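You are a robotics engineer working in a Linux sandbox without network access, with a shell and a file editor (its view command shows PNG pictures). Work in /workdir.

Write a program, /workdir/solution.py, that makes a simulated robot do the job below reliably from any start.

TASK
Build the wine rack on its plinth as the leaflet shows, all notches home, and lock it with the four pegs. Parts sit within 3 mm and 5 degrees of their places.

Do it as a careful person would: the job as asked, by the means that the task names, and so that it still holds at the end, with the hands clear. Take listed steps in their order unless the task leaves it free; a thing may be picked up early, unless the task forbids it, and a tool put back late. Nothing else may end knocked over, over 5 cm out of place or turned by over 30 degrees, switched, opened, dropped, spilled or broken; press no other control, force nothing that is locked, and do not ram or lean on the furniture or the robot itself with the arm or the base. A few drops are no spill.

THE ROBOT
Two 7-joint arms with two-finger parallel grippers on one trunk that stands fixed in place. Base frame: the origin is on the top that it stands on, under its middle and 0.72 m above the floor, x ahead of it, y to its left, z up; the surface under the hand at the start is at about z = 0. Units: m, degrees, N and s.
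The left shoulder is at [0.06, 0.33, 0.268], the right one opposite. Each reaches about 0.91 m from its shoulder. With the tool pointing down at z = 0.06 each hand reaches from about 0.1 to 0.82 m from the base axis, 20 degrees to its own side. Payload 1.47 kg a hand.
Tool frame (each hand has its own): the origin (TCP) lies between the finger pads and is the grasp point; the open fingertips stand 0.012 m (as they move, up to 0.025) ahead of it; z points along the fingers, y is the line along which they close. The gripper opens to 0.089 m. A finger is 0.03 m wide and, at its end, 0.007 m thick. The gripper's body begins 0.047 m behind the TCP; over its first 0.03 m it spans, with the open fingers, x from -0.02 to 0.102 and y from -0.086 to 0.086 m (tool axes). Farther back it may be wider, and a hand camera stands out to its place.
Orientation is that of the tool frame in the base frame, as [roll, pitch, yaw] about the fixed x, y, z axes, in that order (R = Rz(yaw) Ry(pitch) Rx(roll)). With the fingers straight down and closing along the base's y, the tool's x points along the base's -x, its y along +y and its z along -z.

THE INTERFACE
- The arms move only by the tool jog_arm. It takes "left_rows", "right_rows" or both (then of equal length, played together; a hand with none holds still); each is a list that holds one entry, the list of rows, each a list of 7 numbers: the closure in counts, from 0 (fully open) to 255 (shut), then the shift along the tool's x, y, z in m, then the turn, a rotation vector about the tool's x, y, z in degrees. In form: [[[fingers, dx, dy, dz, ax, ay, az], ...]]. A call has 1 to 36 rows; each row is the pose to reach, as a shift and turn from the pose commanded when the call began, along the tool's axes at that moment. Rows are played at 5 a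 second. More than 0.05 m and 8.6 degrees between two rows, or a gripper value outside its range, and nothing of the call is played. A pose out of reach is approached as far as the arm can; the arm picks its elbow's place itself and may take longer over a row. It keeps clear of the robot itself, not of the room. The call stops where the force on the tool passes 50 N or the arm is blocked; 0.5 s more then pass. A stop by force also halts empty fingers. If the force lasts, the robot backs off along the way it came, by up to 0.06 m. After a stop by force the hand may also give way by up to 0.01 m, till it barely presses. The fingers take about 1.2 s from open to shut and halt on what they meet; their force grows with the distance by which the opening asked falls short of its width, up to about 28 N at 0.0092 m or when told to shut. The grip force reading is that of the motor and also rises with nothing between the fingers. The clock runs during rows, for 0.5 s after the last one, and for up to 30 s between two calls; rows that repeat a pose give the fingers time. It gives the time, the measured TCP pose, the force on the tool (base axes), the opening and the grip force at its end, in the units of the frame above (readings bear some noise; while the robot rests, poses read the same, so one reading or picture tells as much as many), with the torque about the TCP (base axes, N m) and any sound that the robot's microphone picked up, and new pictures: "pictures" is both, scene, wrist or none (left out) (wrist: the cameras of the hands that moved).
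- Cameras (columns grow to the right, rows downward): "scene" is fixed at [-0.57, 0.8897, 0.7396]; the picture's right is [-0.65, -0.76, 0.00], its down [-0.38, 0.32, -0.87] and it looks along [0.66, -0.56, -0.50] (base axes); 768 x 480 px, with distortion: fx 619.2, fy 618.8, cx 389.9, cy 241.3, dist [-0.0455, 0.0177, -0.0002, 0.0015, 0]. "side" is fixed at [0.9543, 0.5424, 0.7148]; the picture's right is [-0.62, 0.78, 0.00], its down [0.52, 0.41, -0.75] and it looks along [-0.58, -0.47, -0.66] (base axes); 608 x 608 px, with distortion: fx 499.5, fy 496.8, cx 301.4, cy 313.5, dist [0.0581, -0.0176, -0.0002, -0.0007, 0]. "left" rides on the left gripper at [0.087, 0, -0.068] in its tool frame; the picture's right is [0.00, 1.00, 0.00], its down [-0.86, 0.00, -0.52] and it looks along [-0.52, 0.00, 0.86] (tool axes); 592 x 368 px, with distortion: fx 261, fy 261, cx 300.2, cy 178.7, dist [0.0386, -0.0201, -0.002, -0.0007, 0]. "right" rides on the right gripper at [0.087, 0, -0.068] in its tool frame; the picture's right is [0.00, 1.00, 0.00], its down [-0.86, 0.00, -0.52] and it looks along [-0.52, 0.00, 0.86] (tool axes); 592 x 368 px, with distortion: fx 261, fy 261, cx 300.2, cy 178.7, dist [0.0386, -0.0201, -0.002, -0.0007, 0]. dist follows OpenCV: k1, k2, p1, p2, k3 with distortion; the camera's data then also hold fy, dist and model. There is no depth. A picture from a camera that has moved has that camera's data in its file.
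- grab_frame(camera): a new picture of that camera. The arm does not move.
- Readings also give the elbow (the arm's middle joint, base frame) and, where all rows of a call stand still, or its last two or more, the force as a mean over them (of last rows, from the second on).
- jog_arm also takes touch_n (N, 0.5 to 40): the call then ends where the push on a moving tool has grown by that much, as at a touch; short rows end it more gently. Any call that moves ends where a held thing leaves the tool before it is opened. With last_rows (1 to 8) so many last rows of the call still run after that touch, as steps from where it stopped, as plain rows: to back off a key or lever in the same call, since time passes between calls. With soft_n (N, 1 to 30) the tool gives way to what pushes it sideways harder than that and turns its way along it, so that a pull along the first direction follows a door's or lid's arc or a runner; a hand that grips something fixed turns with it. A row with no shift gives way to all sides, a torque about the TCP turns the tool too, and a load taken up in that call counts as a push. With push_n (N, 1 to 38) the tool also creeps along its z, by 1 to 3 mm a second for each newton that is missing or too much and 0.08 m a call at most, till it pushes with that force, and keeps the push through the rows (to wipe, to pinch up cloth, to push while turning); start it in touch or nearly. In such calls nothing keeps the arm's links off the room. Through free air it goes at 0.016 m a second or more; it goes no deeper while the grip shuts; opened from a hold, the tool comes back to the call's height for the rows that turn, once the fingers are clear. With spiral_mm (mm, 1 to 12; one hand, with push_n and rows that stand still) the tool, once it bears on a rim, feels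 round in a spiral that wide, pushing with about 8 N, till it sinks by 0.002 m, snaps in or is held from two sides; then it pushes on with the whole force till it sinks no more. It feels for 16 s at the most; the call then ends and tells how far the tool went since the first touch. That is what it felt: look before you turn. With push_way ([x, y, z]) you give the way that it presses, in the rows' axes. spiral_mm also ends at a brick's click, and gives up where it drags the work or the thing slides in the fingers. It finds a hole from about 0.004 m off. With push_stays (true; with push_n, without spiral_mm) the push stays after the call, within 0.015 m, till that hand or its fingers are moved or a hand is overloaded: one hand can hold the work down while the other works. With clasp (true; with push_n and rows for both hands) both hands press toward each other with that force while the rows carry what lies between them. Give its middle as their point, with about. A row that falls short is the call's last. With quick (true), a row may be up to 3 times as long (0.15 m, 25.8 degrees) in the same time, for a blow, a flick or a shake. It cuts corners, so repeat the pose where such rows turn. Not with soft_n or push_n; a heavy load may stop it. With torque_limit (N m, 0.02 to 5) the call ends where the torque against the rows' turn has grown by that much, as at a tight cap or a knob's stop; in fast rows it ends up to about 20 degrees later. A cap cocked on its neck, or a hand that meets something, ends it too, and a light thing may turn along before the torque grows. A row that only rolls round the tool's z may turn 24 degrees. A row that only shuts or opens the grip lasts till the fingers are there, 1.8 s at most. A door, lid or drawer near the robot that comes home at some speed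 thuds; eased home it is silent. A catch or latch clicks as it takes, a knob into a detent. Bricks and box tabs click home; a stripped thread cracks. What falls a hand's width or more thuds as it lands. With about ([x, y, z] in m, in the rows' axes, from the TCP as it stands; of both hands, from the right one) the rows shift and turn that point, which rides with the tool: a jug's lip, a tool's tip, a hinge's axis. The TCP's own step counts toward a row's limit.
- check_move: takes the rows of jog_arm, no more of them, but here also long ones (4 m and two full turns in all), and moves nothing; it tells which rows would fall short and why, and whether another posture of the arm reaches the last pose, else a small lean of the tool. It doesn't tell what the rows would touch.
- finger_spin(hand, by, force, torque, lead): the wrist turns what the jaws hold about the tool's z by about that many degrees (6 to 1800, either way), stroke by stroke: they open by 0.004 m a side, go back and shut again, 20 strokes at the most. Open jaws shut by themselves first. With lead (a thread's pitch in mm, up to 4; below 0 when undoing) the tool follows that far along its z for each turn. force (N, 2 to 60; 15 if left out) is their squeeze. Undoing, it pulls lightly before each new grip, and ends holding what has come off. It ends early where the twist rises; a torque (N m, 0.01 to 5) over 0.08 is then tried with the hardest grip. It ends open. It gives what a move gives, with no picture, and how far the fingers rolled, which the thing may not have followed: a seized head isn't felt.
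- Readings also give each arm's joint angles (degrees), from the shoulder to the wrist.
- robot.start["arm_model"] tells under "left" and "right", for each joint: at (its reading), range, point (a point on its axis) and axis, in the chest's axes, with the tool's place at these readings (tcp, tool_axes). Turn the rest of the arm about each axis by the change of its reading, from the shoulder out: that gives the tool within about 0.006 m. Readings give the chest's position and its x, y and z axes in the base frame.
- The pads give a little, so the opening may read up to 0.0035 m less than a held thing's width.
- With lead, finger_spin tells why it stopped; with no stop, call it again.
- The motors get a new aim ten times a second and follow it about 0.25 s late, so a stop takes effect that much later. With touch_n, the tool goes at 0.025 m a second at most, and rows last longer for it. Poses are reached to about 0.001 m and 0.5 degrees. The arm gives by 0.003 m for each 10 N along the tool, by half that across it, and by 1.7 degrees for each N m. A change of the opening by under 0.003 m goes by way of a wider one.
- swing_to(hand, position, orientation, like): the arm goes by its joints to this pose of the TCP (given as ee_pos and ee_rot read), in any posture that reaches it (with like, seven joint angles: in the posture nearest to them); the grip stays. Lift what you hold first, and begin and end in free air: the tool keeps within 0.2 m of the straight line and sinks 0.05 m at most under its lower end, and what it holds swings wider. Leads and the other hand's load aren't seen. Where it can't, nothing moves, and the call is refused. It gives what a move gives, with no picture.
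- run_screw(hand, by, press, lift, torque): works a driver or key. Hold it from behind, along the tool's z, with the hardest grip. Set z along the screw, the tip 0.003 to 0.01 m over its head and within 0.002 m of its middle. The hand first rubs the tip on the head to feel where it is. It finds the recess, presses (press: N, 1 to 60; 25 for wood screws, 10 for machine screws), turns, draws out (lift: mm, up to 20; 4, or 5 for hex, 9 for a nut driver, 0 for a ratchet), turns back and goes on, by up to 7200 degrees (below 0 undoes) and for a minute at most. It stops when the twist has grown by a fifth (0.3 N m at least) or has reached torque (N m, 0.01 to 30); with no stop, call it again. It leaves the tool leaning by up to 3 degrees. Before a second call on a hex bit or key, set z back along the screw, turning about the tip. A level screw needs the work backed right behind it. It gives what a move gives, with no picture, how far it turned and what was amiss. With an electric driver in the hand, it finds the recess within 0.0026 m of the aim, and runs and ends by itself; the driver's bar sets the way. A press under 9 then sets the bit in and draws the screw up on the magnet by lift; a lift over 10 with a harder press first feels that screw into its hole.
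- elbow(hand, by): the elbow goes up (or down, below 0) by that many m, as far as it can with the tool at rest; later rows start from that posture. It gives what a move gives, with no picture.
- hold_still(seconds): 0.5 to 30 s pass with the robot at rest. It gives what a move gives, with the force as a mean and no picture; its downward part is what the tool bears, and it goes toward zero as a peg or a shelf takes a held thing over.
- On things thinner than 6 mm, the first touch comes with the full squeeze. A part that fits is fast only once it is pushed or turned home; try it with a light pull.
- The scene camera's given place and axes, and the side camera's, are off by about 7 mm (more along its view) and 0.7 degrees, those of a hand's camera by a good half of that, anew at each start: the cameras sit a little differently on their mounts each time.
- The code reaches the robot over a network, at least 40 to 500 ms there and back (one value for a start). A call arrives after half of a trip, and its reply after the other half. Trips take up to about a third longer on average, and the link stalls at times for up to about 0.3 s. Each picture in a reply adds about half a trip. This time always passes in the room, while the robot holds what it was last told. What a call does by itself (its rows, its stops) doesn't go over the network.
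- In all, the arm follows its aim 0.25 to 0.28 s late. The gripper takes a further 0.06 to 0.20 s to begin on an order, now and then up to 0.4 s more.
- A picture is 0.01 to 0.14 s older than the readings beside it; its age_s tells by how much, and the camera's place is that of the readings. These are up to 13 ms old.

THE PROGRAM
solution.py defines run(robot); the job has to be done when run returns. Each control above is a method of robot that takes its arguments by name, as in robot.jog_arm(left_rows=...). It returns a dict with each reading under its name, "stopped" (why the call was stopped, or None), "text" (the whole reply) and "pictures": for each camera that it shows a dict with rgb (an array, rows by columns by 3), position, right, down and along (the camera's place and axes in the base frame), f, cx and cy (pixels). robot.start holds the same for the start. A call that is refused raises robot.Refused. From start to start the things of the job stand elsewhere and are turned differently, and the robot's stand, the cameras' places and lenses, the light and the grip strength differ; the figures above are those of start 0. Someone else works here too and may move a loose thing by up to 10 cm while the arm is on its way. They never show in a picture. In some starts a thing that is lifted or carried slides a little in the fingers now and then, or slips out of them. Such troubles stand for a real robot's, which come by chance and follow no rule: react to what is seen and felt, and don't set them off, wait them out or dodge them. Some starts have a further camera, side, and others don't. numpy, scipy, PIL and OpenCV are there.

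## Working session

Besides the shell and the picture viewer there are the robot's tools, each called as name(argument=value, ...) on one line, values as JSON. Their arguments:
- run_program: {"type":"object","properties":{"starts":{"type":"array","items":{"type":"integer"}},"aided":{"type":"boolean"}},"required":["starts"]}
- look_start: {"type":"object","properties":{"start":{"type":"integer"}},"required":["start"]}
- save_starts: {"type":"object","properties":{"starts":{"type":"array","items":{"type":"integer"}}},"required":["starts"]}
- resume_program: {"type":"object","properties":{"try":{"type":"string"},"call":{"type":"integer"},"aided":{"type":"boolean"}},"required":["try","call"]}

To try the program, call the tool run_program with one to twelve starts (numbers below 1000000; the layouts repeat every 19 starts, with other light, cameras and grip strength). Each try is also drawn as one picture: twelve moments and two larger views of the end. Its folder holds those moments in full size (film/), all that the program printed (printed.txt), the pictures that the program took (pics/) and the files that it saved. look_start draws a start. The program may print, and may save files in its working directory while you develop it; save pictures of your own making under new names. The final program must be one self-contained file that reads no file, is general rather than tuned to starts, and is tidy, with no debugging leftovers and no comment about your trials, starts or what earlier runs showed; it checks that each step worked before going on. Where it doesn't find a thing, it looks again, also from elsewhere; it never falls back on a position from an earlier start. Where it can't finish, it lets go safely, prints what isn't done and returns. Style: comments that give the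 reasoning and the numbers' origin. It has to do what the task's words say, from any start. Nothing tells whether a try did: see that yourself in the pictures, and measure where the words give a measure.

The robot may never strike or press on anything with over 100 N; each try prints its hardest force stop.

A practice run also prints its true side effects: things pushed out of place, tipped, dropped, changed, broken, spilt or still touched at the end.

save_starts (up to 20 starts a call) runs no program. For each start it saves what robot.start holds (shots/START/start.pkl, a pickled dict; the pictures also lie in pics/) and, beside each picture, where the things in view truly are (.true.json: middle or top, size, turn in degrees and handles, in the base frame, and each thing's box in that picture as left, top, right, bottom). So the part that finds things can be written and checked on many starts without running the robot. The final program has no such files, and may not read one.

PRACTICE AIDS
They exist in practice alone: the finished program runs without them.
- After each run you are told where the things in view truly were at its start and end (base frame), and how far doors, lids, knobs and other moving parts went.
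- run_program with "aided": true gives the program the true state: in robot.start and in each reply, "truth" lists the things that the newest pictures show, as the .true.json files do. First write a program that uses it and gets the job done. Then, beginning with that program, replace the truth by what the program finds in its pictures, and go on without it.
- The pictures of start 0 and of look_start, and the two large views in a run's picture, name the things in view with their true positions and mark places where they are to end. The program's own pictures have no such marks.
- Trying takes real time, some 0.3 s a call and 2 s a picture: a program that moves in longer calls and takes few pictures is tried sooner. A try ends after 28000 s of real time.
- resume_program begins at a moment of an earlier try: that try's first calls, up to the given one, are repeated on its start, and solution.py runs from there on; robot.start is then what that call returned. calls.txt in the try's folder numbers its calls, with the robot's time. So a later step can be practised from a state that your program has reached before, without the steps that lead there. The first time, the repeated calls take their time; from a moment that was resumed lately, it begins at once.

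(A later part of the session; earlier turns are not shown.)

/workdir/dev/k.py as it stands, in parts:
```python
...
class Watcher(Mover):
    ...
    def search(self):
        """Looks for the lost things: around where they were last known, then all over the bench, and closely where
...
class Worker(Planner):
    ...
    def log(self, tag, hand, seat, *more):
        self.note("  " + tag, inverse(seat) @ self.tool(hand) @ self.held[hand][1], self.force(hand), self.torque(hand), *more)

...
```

```bash
cd /workdir && for s in 1 12 14 16 7 9; do echo "== $s"; cat runs/019_start$s/printed.txt | cut -c1-200; done; grep -h "press" runs/019_start*/log.txt runs/018_start*/log.txt | cut -c1-220 | sed 's/stopped in row.*asked;//' | head -60
```

```text
== 1
== 12
== 14
== 16
== 7
== 9
 786.7 #459   press  the commanded pose now lies on the row's line, as far along as the tool got (-0.3 0.6 0.2 | -0.09 0.00 -0.07) 0.00
 908.6 #532   press None (0.6 -0.8 1.5 | -0.01 -0.59 0.19) -0.001 [-1.1 -1.   5.5] ight_grip_force: 22.4 | right_joint angles: [48.4, 4.4, 2.6, 122.7, -125.6, 44.1, -41.0] | right_elbow: [0.1084, -0.2752, 0.5556] | right
 957.4 #561   press  the commanded pose now lies on the row's line, as far along as the tool got (0.4 -0.2 0.3 | 0.00 0.00 0.00) 0.000 
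1019.5 #594   press  the commanded pose now lies on the row's line, as far along as the tool got (0.9 0.7 -0.3 | -0.12 0.39 0.50) 0.001
 765.8 #466   press None (0.5 -0.4 0.8 | 0.13 -0.81 -0.36) -0.001 [-0.7 -1.3  6.3] 0 | right_grip_force: 22.2 | right_joint angles: [9.1, 22.3, -1.3, 118.3, -61.7, -58.6, -145.8] | right_elbow: [0.2181, -0.3043, 0.5186] 
 817.0 #497   press  the commanded pose now lies on the row's line, as far along as the tool got (-0.5 1.0 -0.2 | 0.07 0.20 0.43) -0.0
 756.0 #449   press  the commanded pose now lies on the row's line, as far along as the tool got (0.6 -1.2 -0.9 | 0.01 0.81 0.06) 0.00
 807.8 #480   press  the commanded pose now lies on the row's line, as far along as the tool got (-0.2 0.3 0.8 | 0.01 -0.30 -0.10) 0.0
 864.1 #510   press  the commanded pose now lies on the row's line, as far along as the tool got (-0.4 -0.1 0.6 | 0.35 -0.01 -0.40) -0
 953.4 #560   press  the commanded pose now lies on the row's line, as far along as the tool got (0.3 -0.3 -0.4 | -0.04 -0.21 0.39) -0.
 936.2 #519   press None (0.2 1.2 -1.1 | 0.09 -0.60 0.10) -0.000 [-1.  -0.3  4.7] ight_grip_force: 0.1 | right_joint angles: [17.7, -34.4, 0.6, 147.3, -72.7, 12.3, 157.5] | right_elbow: [-0.0553, -0.3664, 0.5411] | left 
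1042.7 #571   press  the commanded pose now lies on the row's line, as far along as the tool got (-0.2 -0.1 0.2 | -0.02 0.11 0.09) 0.0
 877.4 #482   press None (0.3 -0.3 0.7 | -0.01 0.69 -0.19) 0.000 [-1.4 -1.   6.8] t_grip_force: 14.7 | right_joint angles: [29.9, 9.7, -14.5, 146.2, -47.9, -71.3, 19.6] | right_elbow: [0.1502, -0.2905, 0.5491] | right jo
 947.9 #515   press None (0.3 -1.0 -0.6 | 0.09 0.90 -0.09) 0.000 [ 0.  -1.3  9.5] _grip_force: 15.5 | right_joint angles: [-50.2, 74.9, 88.2, 108.4, -146.8, -3.1, 70.2] | right_elbow: [0.2839, -0.5115, 0.3444] | right jo
1020.1 #555   press None (-1.2 0.5 -0.5 | 0.01 0.61 0.19) -0.001 [-1.3  0.1  5.3] ip_force: 15.5 | right_joint angles: [74.0, 43.0, 0.4, 84.2, 63.7, -50.8, -45.9] | right_elbow: [0.124, -0.1017, 0.4487] | right joints al
1073.4 #586   press None (0.5 0.7 1.4 | -0.03 0.50 -0.17) 0.000 [-1.4 -0.8  5.8] grip_force: 14.9 | right_joint angles: [37.5, 47.9, 2.9, 57.1, 76.7, 48.2, -93.7] | right_elbow: [0.2616, -0.174, 0.4244] | right joints al
 990.4 #528   press None (5.9 -0.3 -0.1 | 0.01 0.13 0.14) -0.006 [ 0.4 -0.3  1.1] , 3.0, 75.2, 0.0, 157.6, 2.7] | right_elbow: [0.2355, -0.1818, 0.46] | right joints allow a turn about the tool's z of: [110.0, -310.0] | 
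1085.8 #574   press None (0.1 0.4 -0.2 | -0.00 0.80 0.02) 0.000 [-1.7  1.1  6.9]  -85.8, -51.8, 56.6] | right_elbow: [-0.0041, -0.3173, 0.5609] | left joints allow a turn about the tool's z of: [310.0, -160.0] | chest po
1143.3 #606   press  the commanded pose now lies on the row's line, as far along as the tool got (0.4 1.5 0.6 | 0.00 0.00 0.04) 0.000 
1203.3 #645   press None (-0.2 -0.7 0.8 | 0.03 -0.52 -0.41) 0.000 [-0.7  0.7  7.5]  124.8, -43.3] | right_elbow: [0.0704, -0.3076, 0.5657] | left joints allow a turn about the tool's z of: [120.0, -230.0] | chest positio
1326.9 #706   press None (0.5 -0.2 -0.1 | 0.09 0.80 -0.18) 0.001 [ 0.4 -0.5  8.6] lbow: [0.1889, -0.3543, 0.5352] | right joints allow a turn about the tool's z of: [150.0, -200.0] | chest position: [0.0001, -0.0, 0.2679
 917.0 #447   press  the commanded pose now lies on the row's line, as far along as the tool got (0.1 1.3 0.6 | 0.00 -0.10 -0.03) -0.0
 978.9 #477   press  the commanded pose now lies on the row's line, as far along as the tool got (-0.7 0.5 0.0 | 0.01 -0.30 0.21) 0.001
1049.3 #509   press None (0.4 0.3 0.3 | 0.02 -0.63 -0.25) -0.000 [ 0.3 -0.4  6.5] t_grip_force: 21.7 | right_joint angles: [19.8, 52.3, 1.1, 64.9, -79.6, -55.9, -119.4] | right_elbow: [0.3089, -0.2389, 0.4057] | right jo
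1115.0 #540   press  the commanded pose now lies on the row's line, as far along as the tool got (0.3 -0.1 -0.0 | 0.11 0.10 0.37) 0.000
 874.2 #426   press  the commanded pose now lies on the row's line, as far along as the tool got (0.2 0.2 0.2 | 0.09 -0.30 0.12) -0.000
 923.6 #453   press  the commanded pose now lies on the row's line, as far along as the tool got (-0.2 0.0 0.3 | -0.01 -0.20 0.10) 0.00
 978.4 #483   press  the commanded pose now lies on the row's line, as far along as the tool got (-0.2 0.2 -0.5 | 0.11 -0.20 0.31) 0.00
1108.1 #544   press  the commanded pose now lies on the row's line, as far along as the tool got (0.6 0.5 0.4 | 0.17 0.13 -0.43) 0.001
```

```bash
cd /workdir && ls runs/019_start1 && n=$(grep -n "take .* peg" runs/019_start1/log.txt | tail -4 | head -1 | cut -d: -f1); tail -n +$n runs/019_start1/log.txt | cut -c1-200 | head -120
```

```text
calls.txt
film
film.png
log.txt
pics
printed.txt
rec.pkl
solution.py
viewstail: invalid number of lines: ‘+’
```

```bash
cd /workdir && ls runs | tr '\n' ' '; for r in 018_start1 018_start18; do n=$(grep -n "fit .* peg" runs/$r/log.txt | head -1 | cut -d: -f1); echo == $r; tail -n +$n runs/$r/log.txt | grep -v "review\|checkpoint" | sed 's/stopped in row.*got//' | cut -c1-150 | head -75; done
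```

```text
002_start0 003_start0 004_start0 005_start0 005_start18 006_start0 006_start1 006_start2 006_start3 006_start4 006_start5 006_start6 006_start7 006_start8 006_start9 008_start0 008_start1 008_start2 008_start3 008_start4 008_start5 008_start6 008_start7 008_start8 008_start9 009_start10 009_start11 009_start12 009_start13 009_start14 009_start15 009_start16 009_start17 009_start18 010_start0 010_start7 011_start1 011_start3 011_start4 011_start7 011_start8 012_start3 013_start4 014_start4 015_start0 015_start11 015_start2 015_start3 015_start4 015_start6 015_start7 015_start8 016_start8 017_start4 018_start1 018_start12 018_start13 018_start14 018_start15 018_start16 018_start17 018_start18 018_start3 018_start4 018_start5 018_start9 019_start1 019_start12 019_start14 019_start16 019_start7 019_start9 020_start0 020_start1 020_start10 020_start7 == 018_start1
 756.6 #442 fit left peg (148.0 65.0 311.0 | 0.00 0.00 -120.00) [ 42.9571  21.1713   0.      88.0758  -4.0447 152.34    -4.0062]
 771.1 #449   watched True [ 98.4 -48.    2.9 157.3 -78.4  51.6 100. ]
 771.1 #451   measure plinth 0.575 987 0.528 (-0.1 -0.5 -0.4 | -0.00 0.04 0.04)
 771.1 #451   measure peg 0.727 15 0.658 (0.0 1.7 1.4 | 0.64 -0.02 -0.00)
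 771.1 #451   measure peg 0.709 50 0.635 (-0.1 -0.7 -0.7 | 1.31 -0.03 0.05)
 771.1 #451   in hand (6.1 0.0 18.9 | 98.29 -0.88 -90.13) (5.3 0.1 19.8 | 100.23 -0.92 -90.18)
 771.1 #451   measure top bar 0.719 109 0.645 (0.1 -0.0 0.0 | 0.04 -0.00 0.12)
 775.2 #454   creep (-0.1 0.0 26.3 | 0.13 -0.12 0.38) [-0.2 -0.4 -0.5] [ 0.    0.04 -0.02]
 779.1 #455   sink (0.4 0.0 -4.4 | 0.03 -0.09 0.37) [ 1.1 -0.3  0.9] [-0.03  0.01  0.  ] False
 786.7 #459   press 
 789.4 #463   measure plinth 0.574 972 0.501 (-0.0 0.0 0.1 | -0.03 0.00 -0.08)
 789.4 #463   measure peg 0.664 39 0.559 (0.3 0.3 0.4 | 0.22 0.37 0.01)
 789.4 #463 take right peg at (0.525, -0.009, 0.008) 0.077 (0.1 -18.6 7.4 | 180.00 85.81 -89.74) 0.034
 801.4 #468   measure peg 0.635 52 0.458 (3.3 0.3 0.1 | -0.06 3.12 -0.23)
 802.8 #470   measure peg 0.613 102 0.457 (-0.2 0.4 0.4 | -0.02 0.01 -0.00)
 806.6 #472   down None (0.3 -0.4 0.4 | 0.10 -0.05 0.26) [ 0.4 -0.7  1.4]
 808.3 #473   shut 0.017 28.300 (0.3 -0.3 0.1 | -0.00 -0.05 0.26) [ 0.8 -0.5 -0.1]
 809.5 #474   lift None 0.017 [ 0.2 -0.7  0.7] 0.018
 811.8 #475   lift None 0.017 [-0.2  0.6  0.3] 0.039
 811.8 #475 fit right peg (-148.0 65.0 311.0 | 0.00 0.00 180.00) [  17.9333   28.2774    0.      102.6558  -71.3035  -63.6048 -134.1687]
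 824.1 #479   watched True [  22.1  -60.1   -0.7  164.2   47.9   18.9 -133.1]
 824.1 #481   measure plinth 0.650 514 0.491 (0.8 0.8 0.2 | 0.13 -0.04 0.00)
 824.1 #481   measure peg 0.709 19 0.568 (0.0 0.2 0.5 | 0.46 0.00 -0.00)
 824.1 #481   measure peg 0.685 56 0.585 (0.1 -0.2 -0.4 | 0.63 -0.05 -0.02)
 824.1 #481   in hand (5.7 -0.0 19.0 | 94.14 0.26 -89.98) (5.6 -0.1 19.0 | 95.23 0.29 -90.03)
 824.1 #481   measure top bar 0.714 85 0.631 (-0.2 -0.4 0.0 | 0.18 -0.03 -0.11)
 828.3 #484   creep (0.4 -0.4 26.8 | -0.11 0.12 0.03) [ 0.2 -0.1  0.4] [ 0.04  0.01 -0.01]
 830.2 #485   sink (-0.6 -0.1 23.3 | 0.49 -0.19 0.04) [ 0.4 -0.9  0.6] [ 0.01 -0.04  0.01] True
 833.3 #486   wiggle (0.5 0.5 23.3 | -0.42 0.04 0.03) [-0.4  0.6  4.5] [ 0.08  0.   -0.02] None
 834.8 #487   sink (0.4 0.2 23.3 | -0.22 0.00 0.13) [0.6 0.2 1.5] [0.05 0.   0.01] True
 837.9 #488   wiggle (0.2 -0.7 22.9 | -0.12 -0.05 -0.36) [-0.9 -0.6  3.3] [ 0.05 -0.01 -0.01] None
 839.5 #489   sink (0.3 -0.8 22.9 | 0.08 0.05 -0.27) [0.5 0.3 2. ] [ 0.11 -0.03  0.04] True
 840.9 #492   measure plinth 0.647 531 0.500 (0.2 0.2 0.3 | 0.04 -0.07 0.00)
 840.9 #492   measure peg 0.559 21 0.530 (-0.0 0.5 -0.0 | -0.60 -0.01 -0.00)
 840.9 #492   measure peg 0.592 59 0.494 (-0.0 -0.6 -0.0 | 0.82 0.00 0.02)
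 840.9 #492   in hand (5.6 -0.1 19.0 | 95.23 0.29 -90.03) (5.6 -0.0 19.0 | 95.44 0.27 -90.04)
 840.9 #492   measure top bar 0.672 89 0.598 (-0.2 -0.3 0.0 | 0.19 -0.03 -0.11)
 846.3 #495   creep (-0.2 -0.5 25.6 | 0.14 -0.03 0.35) [ 0.3 -0.3  0.5] [ 0.01  0.01 -0.01]
 848.2 #496   sink (-0.3 0.3 22.9 | 0.24 -0.02 0.35) [1.2 0.1 1.7] [ 0.03  0.02 -0.02] True
 851.2 #497   wiggle (-0.1 -0.0 22.7 | 0.04 -0.16 -0.14) [-0.5  1.2  4. ] [0.08 0.   0.04] None
 852.8 #498   sink (0.1 0.3 22.7 | 0.14 -0.11 -0.05) [1.1 1.1 1.5] [ 0.   -0.01  0.01] True
 855.8 #499   wiggle (0.6 -0.4 22.4 | -0.25 0.23 -0.56) [-0.5 -1.3  4.5] [ 0.09 -0.02 -0.04] None
 857.4 #500   sink (0.5 -0.3 22.4 | -0.06 -0.06 -0.45) [ 0.3 -0.9  1.4] [0.   0.   0.02] True
 858.8 #503   measure plinth 0.633 533 0.469 (0.0 0.2 0.3 | 0.04 -0.02 0.01)
 858.8 #503   measure peg 0.634 19 0.514 (-0.0 0.6 -2.6 | 0.24 0.01 0.00)
 858.8 #503   measure peg 0.603 63 0.512 (0.0 -0.0 3.0 | 0.34 -0.01 0.00)
 858.8 #503   in hand (5.6 -0.0 19.0 | 95.44 0.27 -90.04) (5.2 0.0 19.5 | 96.03 0.26 -90.04)
 858.8 #503   measure top bar 0.686 89 0.594 (-0.2 -0.4 0.0 | 0.22 0.00 -0.16)
 863.8 #506   creep (-0.4 -0.2 27.2 | -0.04 -0.18 0.05) [0.3 0.2 0.1] [ 0.   -0.01  0.01]
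 865.8 #507   sink (0.2 0.3 22.7 | -0.04 -0.20 0.05) [-0.4 -0.9  0.8] [-0.01 -0.01  0.04] True
 868.9 #508   wiggle (0.1 -0.1 22.6 | 0.07 0.22 0.13) [ 0.6 -0.9  3.8] [ 0.07 -0.02  0.  ] None
 870.5 #509   sink (0.1 -0.2 22.6 | 0.17 0.22 0.13) [0.7 0.5 1.9] [ 0.06 -0.05  0.  ] True
 873.5 #510   wiggle (0.3 -0.1 22.5 | -0.14 0.00 0.14) [ 0.3 -1.2  3.9] [ 0.06 -0.03 -0.01] None
 875.2 #511   sink (0.2 0.2 22.6 | 0.36 -0.30 0.15) [ 0.9 -1.   2.3] [-0.01 -0.02  0.02] True
       TROUBLE the peg does not go in
 876.7 #512 fit right peg (-148.0 65.1 311.0 | 0.00 0.00 120.00) [  50.3503    0.8257    0.      120.4586 -120.8891   40.5317  -47.7355]
 879.9 #514   refused [  37.1   29.5  -24.5  100.6  -68.4  -70.1 -126.8] [  41.2407   -4.5625   -9.1875  109.6     -84.8028   29.9625 -102.0923]
 881.9 #516   refused [  39.1704   12.4688  -16.8438  105.1     -76.6014  -20.0687 -114.4462] [  41.2407   -4.5625   -9.1875  109.6     -84.8028   29.
 892.3 #522   watched True [ -23.7   -5.2   -2.8  133.8   78.3   93.3 -129.3]
 892.3 #524   measure plinth 0.610 531 0.526 (-0.7 -0.9 -0.5 | -0.10 0.16 -0.00)
 892.3 #524   measure peg 0.717 19 0.526 (-0.0 0.1 -2.1 | 0.34 0.01 0.00)
 892.3 #524   measure peg 0.656 53 0.482 (0.0 -0.5 2.1 | 0.64 -0.01 0.00)
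 892.3 #524   in hand (5.2 0.0 19.5 | 96.03 0.26 -90.04) (5.2 0.0 19.1 | 97.00 0.26 -90.04)
 892.3 #524   measure top bar 0.680 130 0.647 (-0.0 -0.2 0.1 | -0.10 0.05 0.09)
 896.5 #527   creep (0.2 0.6 25.6 | -0.01 -0.33 0.09) [ 0.5  0.2 -0.3] [-0.02 -0.01 -0.02]
 900.4 #528   sink (0.4 0.2 -4.1 | 0.10 -0.42 0.19) [ 0.  -0.8  1.1] [-0.08 -0.04  0.  ] False
 908.6 #532   press None (0.6 -0.8 1.5 | -0.01 -0.59 0.19) -0.001 [-1.1 -1.   5.5] ight_grip_force: 22.4 | right_joint angles: [48.4, 4.4, 2.6, 122.7,
 911.3 #536   measure plinth 0.613 614 0.541 (-0.0 0.0 -0.5 | -0.04 -0.06 0.03)
 911.3 #536   measure peg 0.712 40 0.689 (-0.0 -0.1 0.1 | -0.66 0.26 -0.01)
 911.3 #536 take left peg at (0.284, 0.537, 0.007) 0.792 (-20.3 0.0 13.9 | 180.00 -70.31 -0.00) 0.034
 920.4 #540   measure peg 0.714 45 0.633 (0.1 0.1 -0.4 | -0.01 -0.05 -0.00)
 921.7 #542   measure peg 0.702 91 0.637 (0.3 -0.0 -0.4 | -0.05 -0.09 0.01)
 925.6 #544   down None (1.5 0.1 -0.3 | -0.02 -0.14 -0.10) [-0.2 -0.7  0.2]
 927.2 #545   shut 0.018 28.300 (1.3 0.0 0.0 | -0.02 -0.14 -0.10) [-0.6 -0.1 -0.7]
 928.5 #546   lift None 0.018 [-0.9  0.8  0.8] -0.030
== 018_start18
 862.2 #466 fit right peg (148.0 -65.0 311.0 | 0.00 0.00 30.00) [ 41.5599  33.0656   0.      71.0125  -0.8456 158.8636  -0.8711]
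       TROUBLE no free way for the left arm
       TROUBLE no free way for the left arm
       TROUBLE the left arm's swing stopped: stopped (left hand): the arm was blocked (forearm on something outside); the commanded pose is now the me
       TROUBLE no free way for the left arm
 877.3 #469   watched False [ 12.3 -42.4   3.  146.3  69.8  82.3 154.1]
 877.3 #470   measure plinth 0.755 48 0.674 (0.8 0.6 0.3 | -0.12 -0.02 -0.02)
 877.3 #470   measure peg 0.752 35 0.541 (0.5 0.3 1.4 | 0.09 -4.25 0.14)
 877.3 #470   measure peg 0.761 36 0.560 (0.5 0.0 0.2 | -0.10 -1.70 0.01)
 877.3 #470   in hand (5.5 -0.0 20.3 | -179.99 -82.77 179.99) (3.8 0.3 21.0 | -179.37 -76.83 179.36)
 877.3 #470   measure top bar 0.783 42 0.694 (0.0 0.1 0.0 | -0.16 0.03 -0.01)
 885.1 #473   creep (-0.0 -0.4 26.2 | -0.14 0.36 -0.28) [-0.7  0.4  0.3] [-0.04 -0.01  0.  ]
 886.6 #474   sink (-0.4 -0.2 24.6 | -0.16 0.26 -0.27) [-0.3  0.2  0.8] [-0.02 -0.01  0.04] True
 889.7 #475   wiggle (0.6 -0.4 24.4 | 0.41 -0.34 0.16) [-0.2  0.   4.4] [-0.08  0.06 -0.03] None
 891.0 #476   sink (0.5 -0.6 24.3 | 0.43 -0.24 0.26) [-0.2 -0.3  1.7] [-0.02 -0.01 -0.02] True
 894.2 #477   wiggle (-0.1 0.6 24.2 | -0.09 0.06 -0.28) [ 0.4 -0.9  3.4] [-0.08  0.03  0.03] None
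 895.5 #478   sink (-0.4 0.6 24.3 | -0.13 0.16 -0.28) [-0.8 -0.6  1.2] [-0.01  0.    0.  ] True
 897.0 #480   measure plinth 0.679 49 0.638 (0.1 0.1 -0.0 | 0.07 -0.01 0.00)
 897.0 #480   measure peg 0.795 34 0.639 (1.4 -0.1 1.2 | -0.11 0.23 -0.02)
 897.0 #480   measure peg 0.796 34 0.641 (0.4 -0.0 0.1 | -0.07 0.05 -0.00)
 897.0 #480   in hand (3.8 0.3 21.0 | -179.37 -76.83 179.36) (2.0 0.2 22.4 | -179.62 -77.11 179.43)
 897.0 #480   measure top bar 0.727 20 0.670 (0.0 0.0 0.1 | -0.03 -0.03 0.02)
 901.0 #483   creep (-0.2 0.3 25.9 | 0.04 -0.11 0.16) [-0.4 -0.1 -0.3] [ 0.   -0.01  0.02]
 902.4 #484   sink (-0.4 0.2 25.5 | 0.04 -0.11 0.16) [ 0.4 -0.2  1.9] [-0.01  0.04 -0.01] True
 905.5 #485   wiggle (-0.8 0.1 25.5 | 0.04 -0.21 0.16) [-0.8  0.6  3.9] [-0.02  0.02  0.01] None
 906.9 #486   sink (-0.4 -0.0 25.3 | 0.06 -0.11 0.25) [-0.3  0.5  0.6] [-0.03 -0.03  0.  ] True
 910.0 #487   wiggle (-1.0 -0.4 16.9 | -0.00 0.29 -0.24) [ 0.3 -0.8  0.7] [ 0.02 -0.05  0.03] None
 911.9 #488   sink (-0.9 0.2 11.5 | -0.05 0.19 -0.33) [ 1.2  1.  -0.5] [ 0.04 -0.03 -0.02] True
 913.8 #490   measure plinth 0.646 49 0.616 (-0.1 -0.5 -0.0 | 0.03 -0.02 0.02)
 913.8 #490   measure peg 0.762 34 0.633 (1.8 -0.1 2.2 | -0.02 3.10 -0.03)
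 913.8 #490   measure peg 0.763 34 0.658 (0.0 0.0 -0.1 | 0.00 1.31 0.01)
 913.8 #490   in hand (2.0 0.2 22.4 | -179.62 -77.11 179.43) (-0.4 0.2 23.6 | -179.54 -81.52 179.33)
 913.8 #490   measure top bar 0.697 20 0.663 (-0.0 0.0 0.1 | 0.00 -0.01 0.05)
 918.1 #493   creep (0.3 0.3 26.3 | 0.19 -0.17 -0.01) [-0.3 -0.1  0.2] [ 0.02  0.02 -0.02]
 920.8 #494   sink (-0.6 0.3 14.0 | 0.22 -0.17 -0.01) [-0.1  0.3  1. ] [0.01 0.01 0.01] True
 923.9 #495   wiggle (0.4 -0.1 14.0 | -0.28 0.23 0.03) [1.  0.2 3.1] [-0.05  0.01  0.04] None
 925.4 #496   sink (0.6 -0.1 13.7 | -0.34 0.33 0.04) [-0.4 -0.3  0.7] [-0.05  0.02  0.03] True
 928.5 #497   wiggle (0.3 0.1 13.5 | 0.05 -0.27 0.01) [-0.7 -0.1  3.7] [-0.07  0.07  0.  ] None
 929.9 #498   sink (0.8 0.0 12.8 | 0.07 -0.17 0.00) [-0.4 -0.1  0.1] [ 0.02 -0.01 -0.02] True
       TROUBLE the peg does not go in
 931.6 #499 fit right peg (148.1 -65.0 311.0 | 0.00 0.00 30.00) [ 41.5304  33.358    0.      70.4925  -0.6693 157.8818  -0.5238]
       TROUBLE the left arm's swing stopped: stopped (left hand): the arm was blocked (forearm on something outside); the commanded pose is now the me
       TROUBLE the left arm's swing stopped: stopped (left hand): the arm was blocked (forearm on something outside); the commanded pose is now the me
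       TROUBLE no free way for the left arm
       TROUBLE the left arm's swing stopped: stopped (left hand): the arm was blocked (forearm on something outside); the commanded pose is now the me
 952.2 #507   watched False [ 10.4 -49.    4.7 165.7 -82.1 -42.2  48.6]
 952.2 #508   measure plinth 0.709 56 0.654 (0.5 -0.0 0.2 | -0.02 -0.01 -0.01)
 952.2 #508   measure peg 0.666 37 0.553 (0.8 -0.1 2.5 | -0.10 6.69 -0.04)
 952.2 #508   measure peg 0.672 37 0.566 (-0.5 0.1 -0.6 | -0.01 2.09 0.04)
 952.2 #508   in hand (-0.4 0.2 23.6 | -179.54 -81.52 179.33) (-2.3 0.1 23.6 | -11.36 -89.69 11.04)
 952.2 #508   measure top bar 0.708 42 0.678 (-0.0 0.0 0.0 | -0.02 0.00 0.03)
 956.8 #511   creep (0.5 0.0 26.5 | 0.02 0.07 -0.11) [-0.1  0.4  0.4] [ 0.03 -0.03 -0.01]
 959.4 #512   sink (0.2 0.4 16.1 | 0.02 0.07 -0.01) [ 1.1 -0.1  1.3] [-0.05 -0.01 -0.02] True
 962.5 #513   wiggle (0.4 -0.6 16.2 | 0.17 -0.07 -0.01) [ 1.4 -1.2  3.3] [-0.07  0.    0.01] None
 964.0 #514   sink (0.3 -0.4 16.0 | 0.04 0.08 -0.01) [ 0.2 -0.7  1.1] [-0.02 -0.02  0.02] True
 967.1 #515   wiggle (0.4 -0.2 16.0 | 0.06 -0.13 -0.01) [-0.3 -0.2  3.5] [-0.11  0.08 -0.01] None
 968.4 #516   sink (0.7 -0.1 16.2 | 0.10 -0.22 -0.01) [ 0.6 -0.4  2.2] [-0.01  0.    0.02] True
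 970.2 #518   measure plinth 0.684 57 0.662 (-0.4 -0.6 -0.2 | 0.02 -0.00 0.05)
 970.2 #518   measure peg 0.716 37 0.666 (-0.7 0.0 0.1 | -0.05 2.68 0.04)
 970.2 #518   measure peg 0.718 37 0.667 (-0.5 0.1 -0.5 | -0.03 0.71 0.03)
 970.2 #518   in hand (-2.3 0.1 23.6 | -11.36 -89.69 11.04) (-2.0 0.2 22.4 | -2.11 -86.31 1.71)
 970.2 #518   measure top bar 0.756 34 0.703 (-0.0 0.0 -0.0 | -0.02 0.03 0.01)
 974.5 #521   creep (0.6 -0.3 28.9 | -0.11 -0.08 -0.01) [ 2.   0.8 10.4] [-0.07  0.1  -0.02]
 977.4 #522   sink (0.2 0.3 13.4 | -0.10 -0.28 -0.01) [-0.7  0.2 -0.5] [-0.01 -0.01 -0.03] True
 980.6 #523   wiggle (-0.5 0.1 3.0 | 0.19 0.65 -0.10) [1.  0.4 4.1] [ 0.04 -0.28 -0.05] None
 982.1 #524   sink (-0.5 0.0 1.7 | 0.41 1.31 -0.08) [0.  0.7 0. ] [ 0.02  0.   -0.01] True
 990.4 #528   press None (5.9 -0.3 -0.1 | 0.01 0.13 0.14) -0.006 [ 0.4 -0.3  1.1] , 3.0, 75.2, 0.0, 157.6, 2.7] | right_elbow: [0.2355, -0.1818, 0.46]
 993.2 #531   measure plinth 0.507 85 0.467 (0.1 0.3 -0.1 | -0.02 0.01 -0.19)
 993.2 #531   measure peg 0.052 17 0.086 (-0.3 -1.2 2.3 | 0.13 -0.03 -0.00)
       TROUBLE the peg at (0.286, -0.133, 0.282) is not home
1024.0 #544 found peg at (0.115, -0.106, 0.007) 0.703 0.760 92
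1024.0 #544 take left peg at (0.115, -0.106, 0.007) 0.077 (-0.1 -18.5 7.8 | -180.00 -84.30 89.82) 0.034
1036.2 #549   measure peg 0.774 51 0.632 (-0.8 0.1 -1.3 | 0.10 -0.45 0.04)
1038.1 #551   measure peg 0.732 100 0.600 (0.0 0.4 -0.1 | 0.28 -0.11 0.01)
1042.3 #553   down None (0.4 -0.6 0.1 | 0.00 -0.08 -0.30) [-0.5 -0.7  0.1]
```

```bash
cd /workdir && cat > dev/ins_stats.py <<'E'
import sys,glob,re,collections
st=collections.defaultdict(collections.Counter); ex=[]
for f in sorted(sum((glob.glob('/workdir/runs/%s_start*/log.txt'%b) for b in sys.argv[1:]),[])):
    cur=None
    def done():
        if cur: 
            st[cur['k']+(' W' if cur.get('w') else ' -')][cur['s']]+=1
            if len(cur['s'])>2: ex.append((f.split('/')[-2],cur['n'],cur['k'],cur.get('w'),cur['s']))
    for l in open(f):
        m=re.search(r'#(\d+) fit (left|right) (.*?) \(',l)
        if m: done(); cur={'k':m[3],'s':'','n':m[1]}
        elif cur:
            if 'watched' in l: cur['w']='True' in l
            elif ' creep ' in l: cur['s']+='c'
            elif ' sink ' in l: cur['s']+='s'
            elif ' wiggle ' in l: cur['s']+='w'
    done()
for k,v in sorted(st.items()): print(k,dict(v))
for e in ex: print(e)
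E
python3 dev/ins_stats.py 015 018
```

```text
peg - {'': 7, 'cswswscswswscswsws': 1, 'cswswscsws': 1}
peg W {'cs': 31, '': 2, 'cswswscswswscswsws': 1, 'csws': 1}
rail - {'': 2, 'cs': 1}
rail W {'cs': 70, 'csws': 15, '': 5}
runner - {'': 1}
runner W {'cs': 29, 'csws': 5}
side panel - {'': 1}
side panel W {'csws': 8, 'cs': 50, 'cswswscs': 1, '': 6}
top bar W {'cs': 21, 'csws': 1}
('015_start11', '181', 'side panel', True, 'csws')
('015_start11', '205', 'side panel', True, 'csws')
('015_start11', '251', 'rail', True, 'csws')
('015_start3', '88', 'runner', True, 'csws')
('018_start1', '206', 'side panel', True, 'csws')
('018_start1', '234', 'rail', True, 'csws')
('018_start1', '260', 'rail', True, 'csws')
('018_start1', '338', 'rail', True, 'csws')
('018_start1', '475', 'peg', True, 'cswswscswswscswsws')
('018_start12', '421', 'top bar', True, 'csws')
('018_start14', '109', 'runner', True, 'csws')
('018_start14', '206', 'side panel', True, 'csws')
('018_start14', '543', 'peg', True, 'csws')
('018_start15', '155', 'rail', True, 'csws')
('018_start15', '204', 'rail', True, 'csws')
('018_start15', '288', 'rail', True, 'csws')
('018_start15', '394', 'rail', True, 'csws')
('018_start15', '421', 'rail', True, 'csws')
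('018_start16', '114', 'runner', True, 'csws')
('018_start16', '235', 'side panel', True, 'csws')
('018_start16', '261', 'rail', True, 'csws')
('018_start17', '136', 'rail', True, 'csws')
('018_start18', '101', 'runner', True, 'csws')
('018_start18', '466', 'peg', False, 'cswswscswswscswsws')
('018_start18', '499', 'peg', False, 'cswswscsws')
('018_start3', '96', 'runner', True, 'csws')
('018_start3', '196', 'side panel', True, 'csws')
('018_start3', '270', 'side panel', True, 'cswswscs')
('018_start4', '118', 'rail', True, 'csws')
('018_start4', '190', 'side panel', True, 'csws')
('018_start5', '146', 'rail', True, 'csws')
('018_start5', '244', 'rail', True, 'csws')
('018_start9', '187', 'side panel', True, 'csws')
('018_start9', '335', 'rail', True, 'csws')
```

```bash
cd /workdir && cat dev/sim_plan.py; cat dev/sub.py; python3 -c "import pyflakes" ; python3 --version
```

```text
# dry run of the whole job with perfect execution: planning and routes only
import sys,time; sys.path.insert(0,'/workdir/dev')
from tr import *
from tr import _P
class Dry(Builder):
    def setq(s,h,q):
        s.last[h+'_joint angles']=list(q); T=s.arms[h].forward(q)[0]
        s.last[h+'_ee_pos']=T[:3,3]; s.last[h+'_ee_rot']=Rotation.from_matrix(T[:3,:3]).as_euler('xyz',degrees=True)
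    def slide(s,h,way,**k): s.setq(h,s.arms[h].posture(shift(*way)@s.tool(h),s.joints(h)))
    def follow(s,h,way): s.setq(h,way[-1])
    def take(s,p):
        s.last[p.hand+'_finger_gap']=p.grip.gap; s.go(p.hand,p.approach[0],then=[*p.approach,*p.lift]); s.setq(p.hand,p.lift[-1]); s.last[p.hand+'_finger_gap']=0.014
        s.held[p.hand]=p.body,inverse(p.grip.after); s.out.append('%s%s%.0f'%({PANEL:'P',RAIL:'R',RUNNER:'U',BAR:'B',PEG:'g'}[p.body.shape],p.hand[0],p.grip.cost))
    def drop(s,h,put):
        (abs(s.joints(h)-put.postures[0]).max()<1 or s.go(h,put.postures[0],then=put.postures)); s.setq(h,put.postures[-1]); s.last[h+'_finger_gap']=put.gap; b=s.held[h][0]; s.held[h]=None; return b
    def fit_in(s,h,place,put):
        s.go(h,put.postures[0],then=put.postures); b=s.held[h][0]; e=(b.shape.high[0]-0.02)*(b.shape is not PEG)
        ok=s.stand_by(h,apply(put.target,[(-e,0,place.entry+0.02),(e,0,place.entry+0.02)]),s.tool(h)[:3,1],put.postures)
        if ok:
            eye=apply(s.tool(other(h))@s.cameras[other(h)].mount,np.zeros(3)); d=eye-put.target[:3,3]; s.out[-1]+='/%.0f,%.0f'%(np.linalg.norm(d)*100,math.degrees(math.acos(abs(unit(d)@s.tool(h)[:3,1]))))
        else: s.out[-1]+='/BLIND'
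        b=s.drop(h,put); b.base,b.on_base=s.plinth,place.slot; s.built[place.number]=b
    def set_down(s,h,where,put):
        b=s.drop(h,put); b.pose=where; s.out[-1]+='>(%.2f,%.2f)'%tuple(b.middle[:2])
def dry(s):
    w=mover(s,Dry); w.robot.n=0; return restore(w,'/tmp/dry%d.pkl'%s)
def save(w,path):
    d={k:x for k,x in w.__dict__.items() if k not in SKIP}; d['last']={k:x for k,x in w.last.items() if k not in('pictures','arm_model')}
    with open(path,'wb') as f:
        p=_P(f); p.dump(d); i=0
        while i<len(p.objs): p.dump(p.objs[i].__dict__); i+=1
for s in map(int,sys.argv[1:] if __name__=='__main__' else []):
    w=mover(s,Dry); w.last=dict(w.last); w.bodies=lay(s); w.bench=w.all(BENCH)[0]; w.out=[]; t=time.process_time(); fails=0
    for h in HANDS: w.cameras[h]=cp('011_start3',51).cameras[h]
    for h in HANDS: w.setq(h,np.array([0,-20,0,110,0,90,0.]))
    while len(w.built)<18 and fails<3 and len(w.out)<40:
        t1=time.process_time()
        if not fails: save(w,'/tmp/dry%d.pkl'%s)
        try: w.advance(); fails=0; w.shunned=[]
        except Trouble as e: w.out.append('[%s]'%e); fails+=1
        if time.process_time()-t1>8: w.out.append('{%.0fs}'%(time.process_time()-t1))
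    print(s,len(w.built),'%.0fs'%(time.process_time()-t),' '.join(w.out),flush=True)
def sub(f,a,b):
    f='/workdir/src/'+f if not f.startswith('dev') else '/workdir/'+f
    s=open(f).read(); assert s.count(a)==1,(f,a,s.count(a)); open(f,'w').write(s.replace(a,b))
def between(f,a,b,new):
    f='/workdir/src/'+f if not f.startswith('dev') else '/workdir/'+f
    s=open(f).read(); assert s.count(a)==1,(f,a,s.count(a)); i=s.index(a); j=s.index(b,i+1) if b else len(s); open(f,'w').write(s[:i]+new+s[j:])
Python 3.13.15Traceback (most recent call last):
  File "<string>", line 1, in <module>
    import pyflakes
ModuleNotFoundError: No module named 'pyflakes'
```

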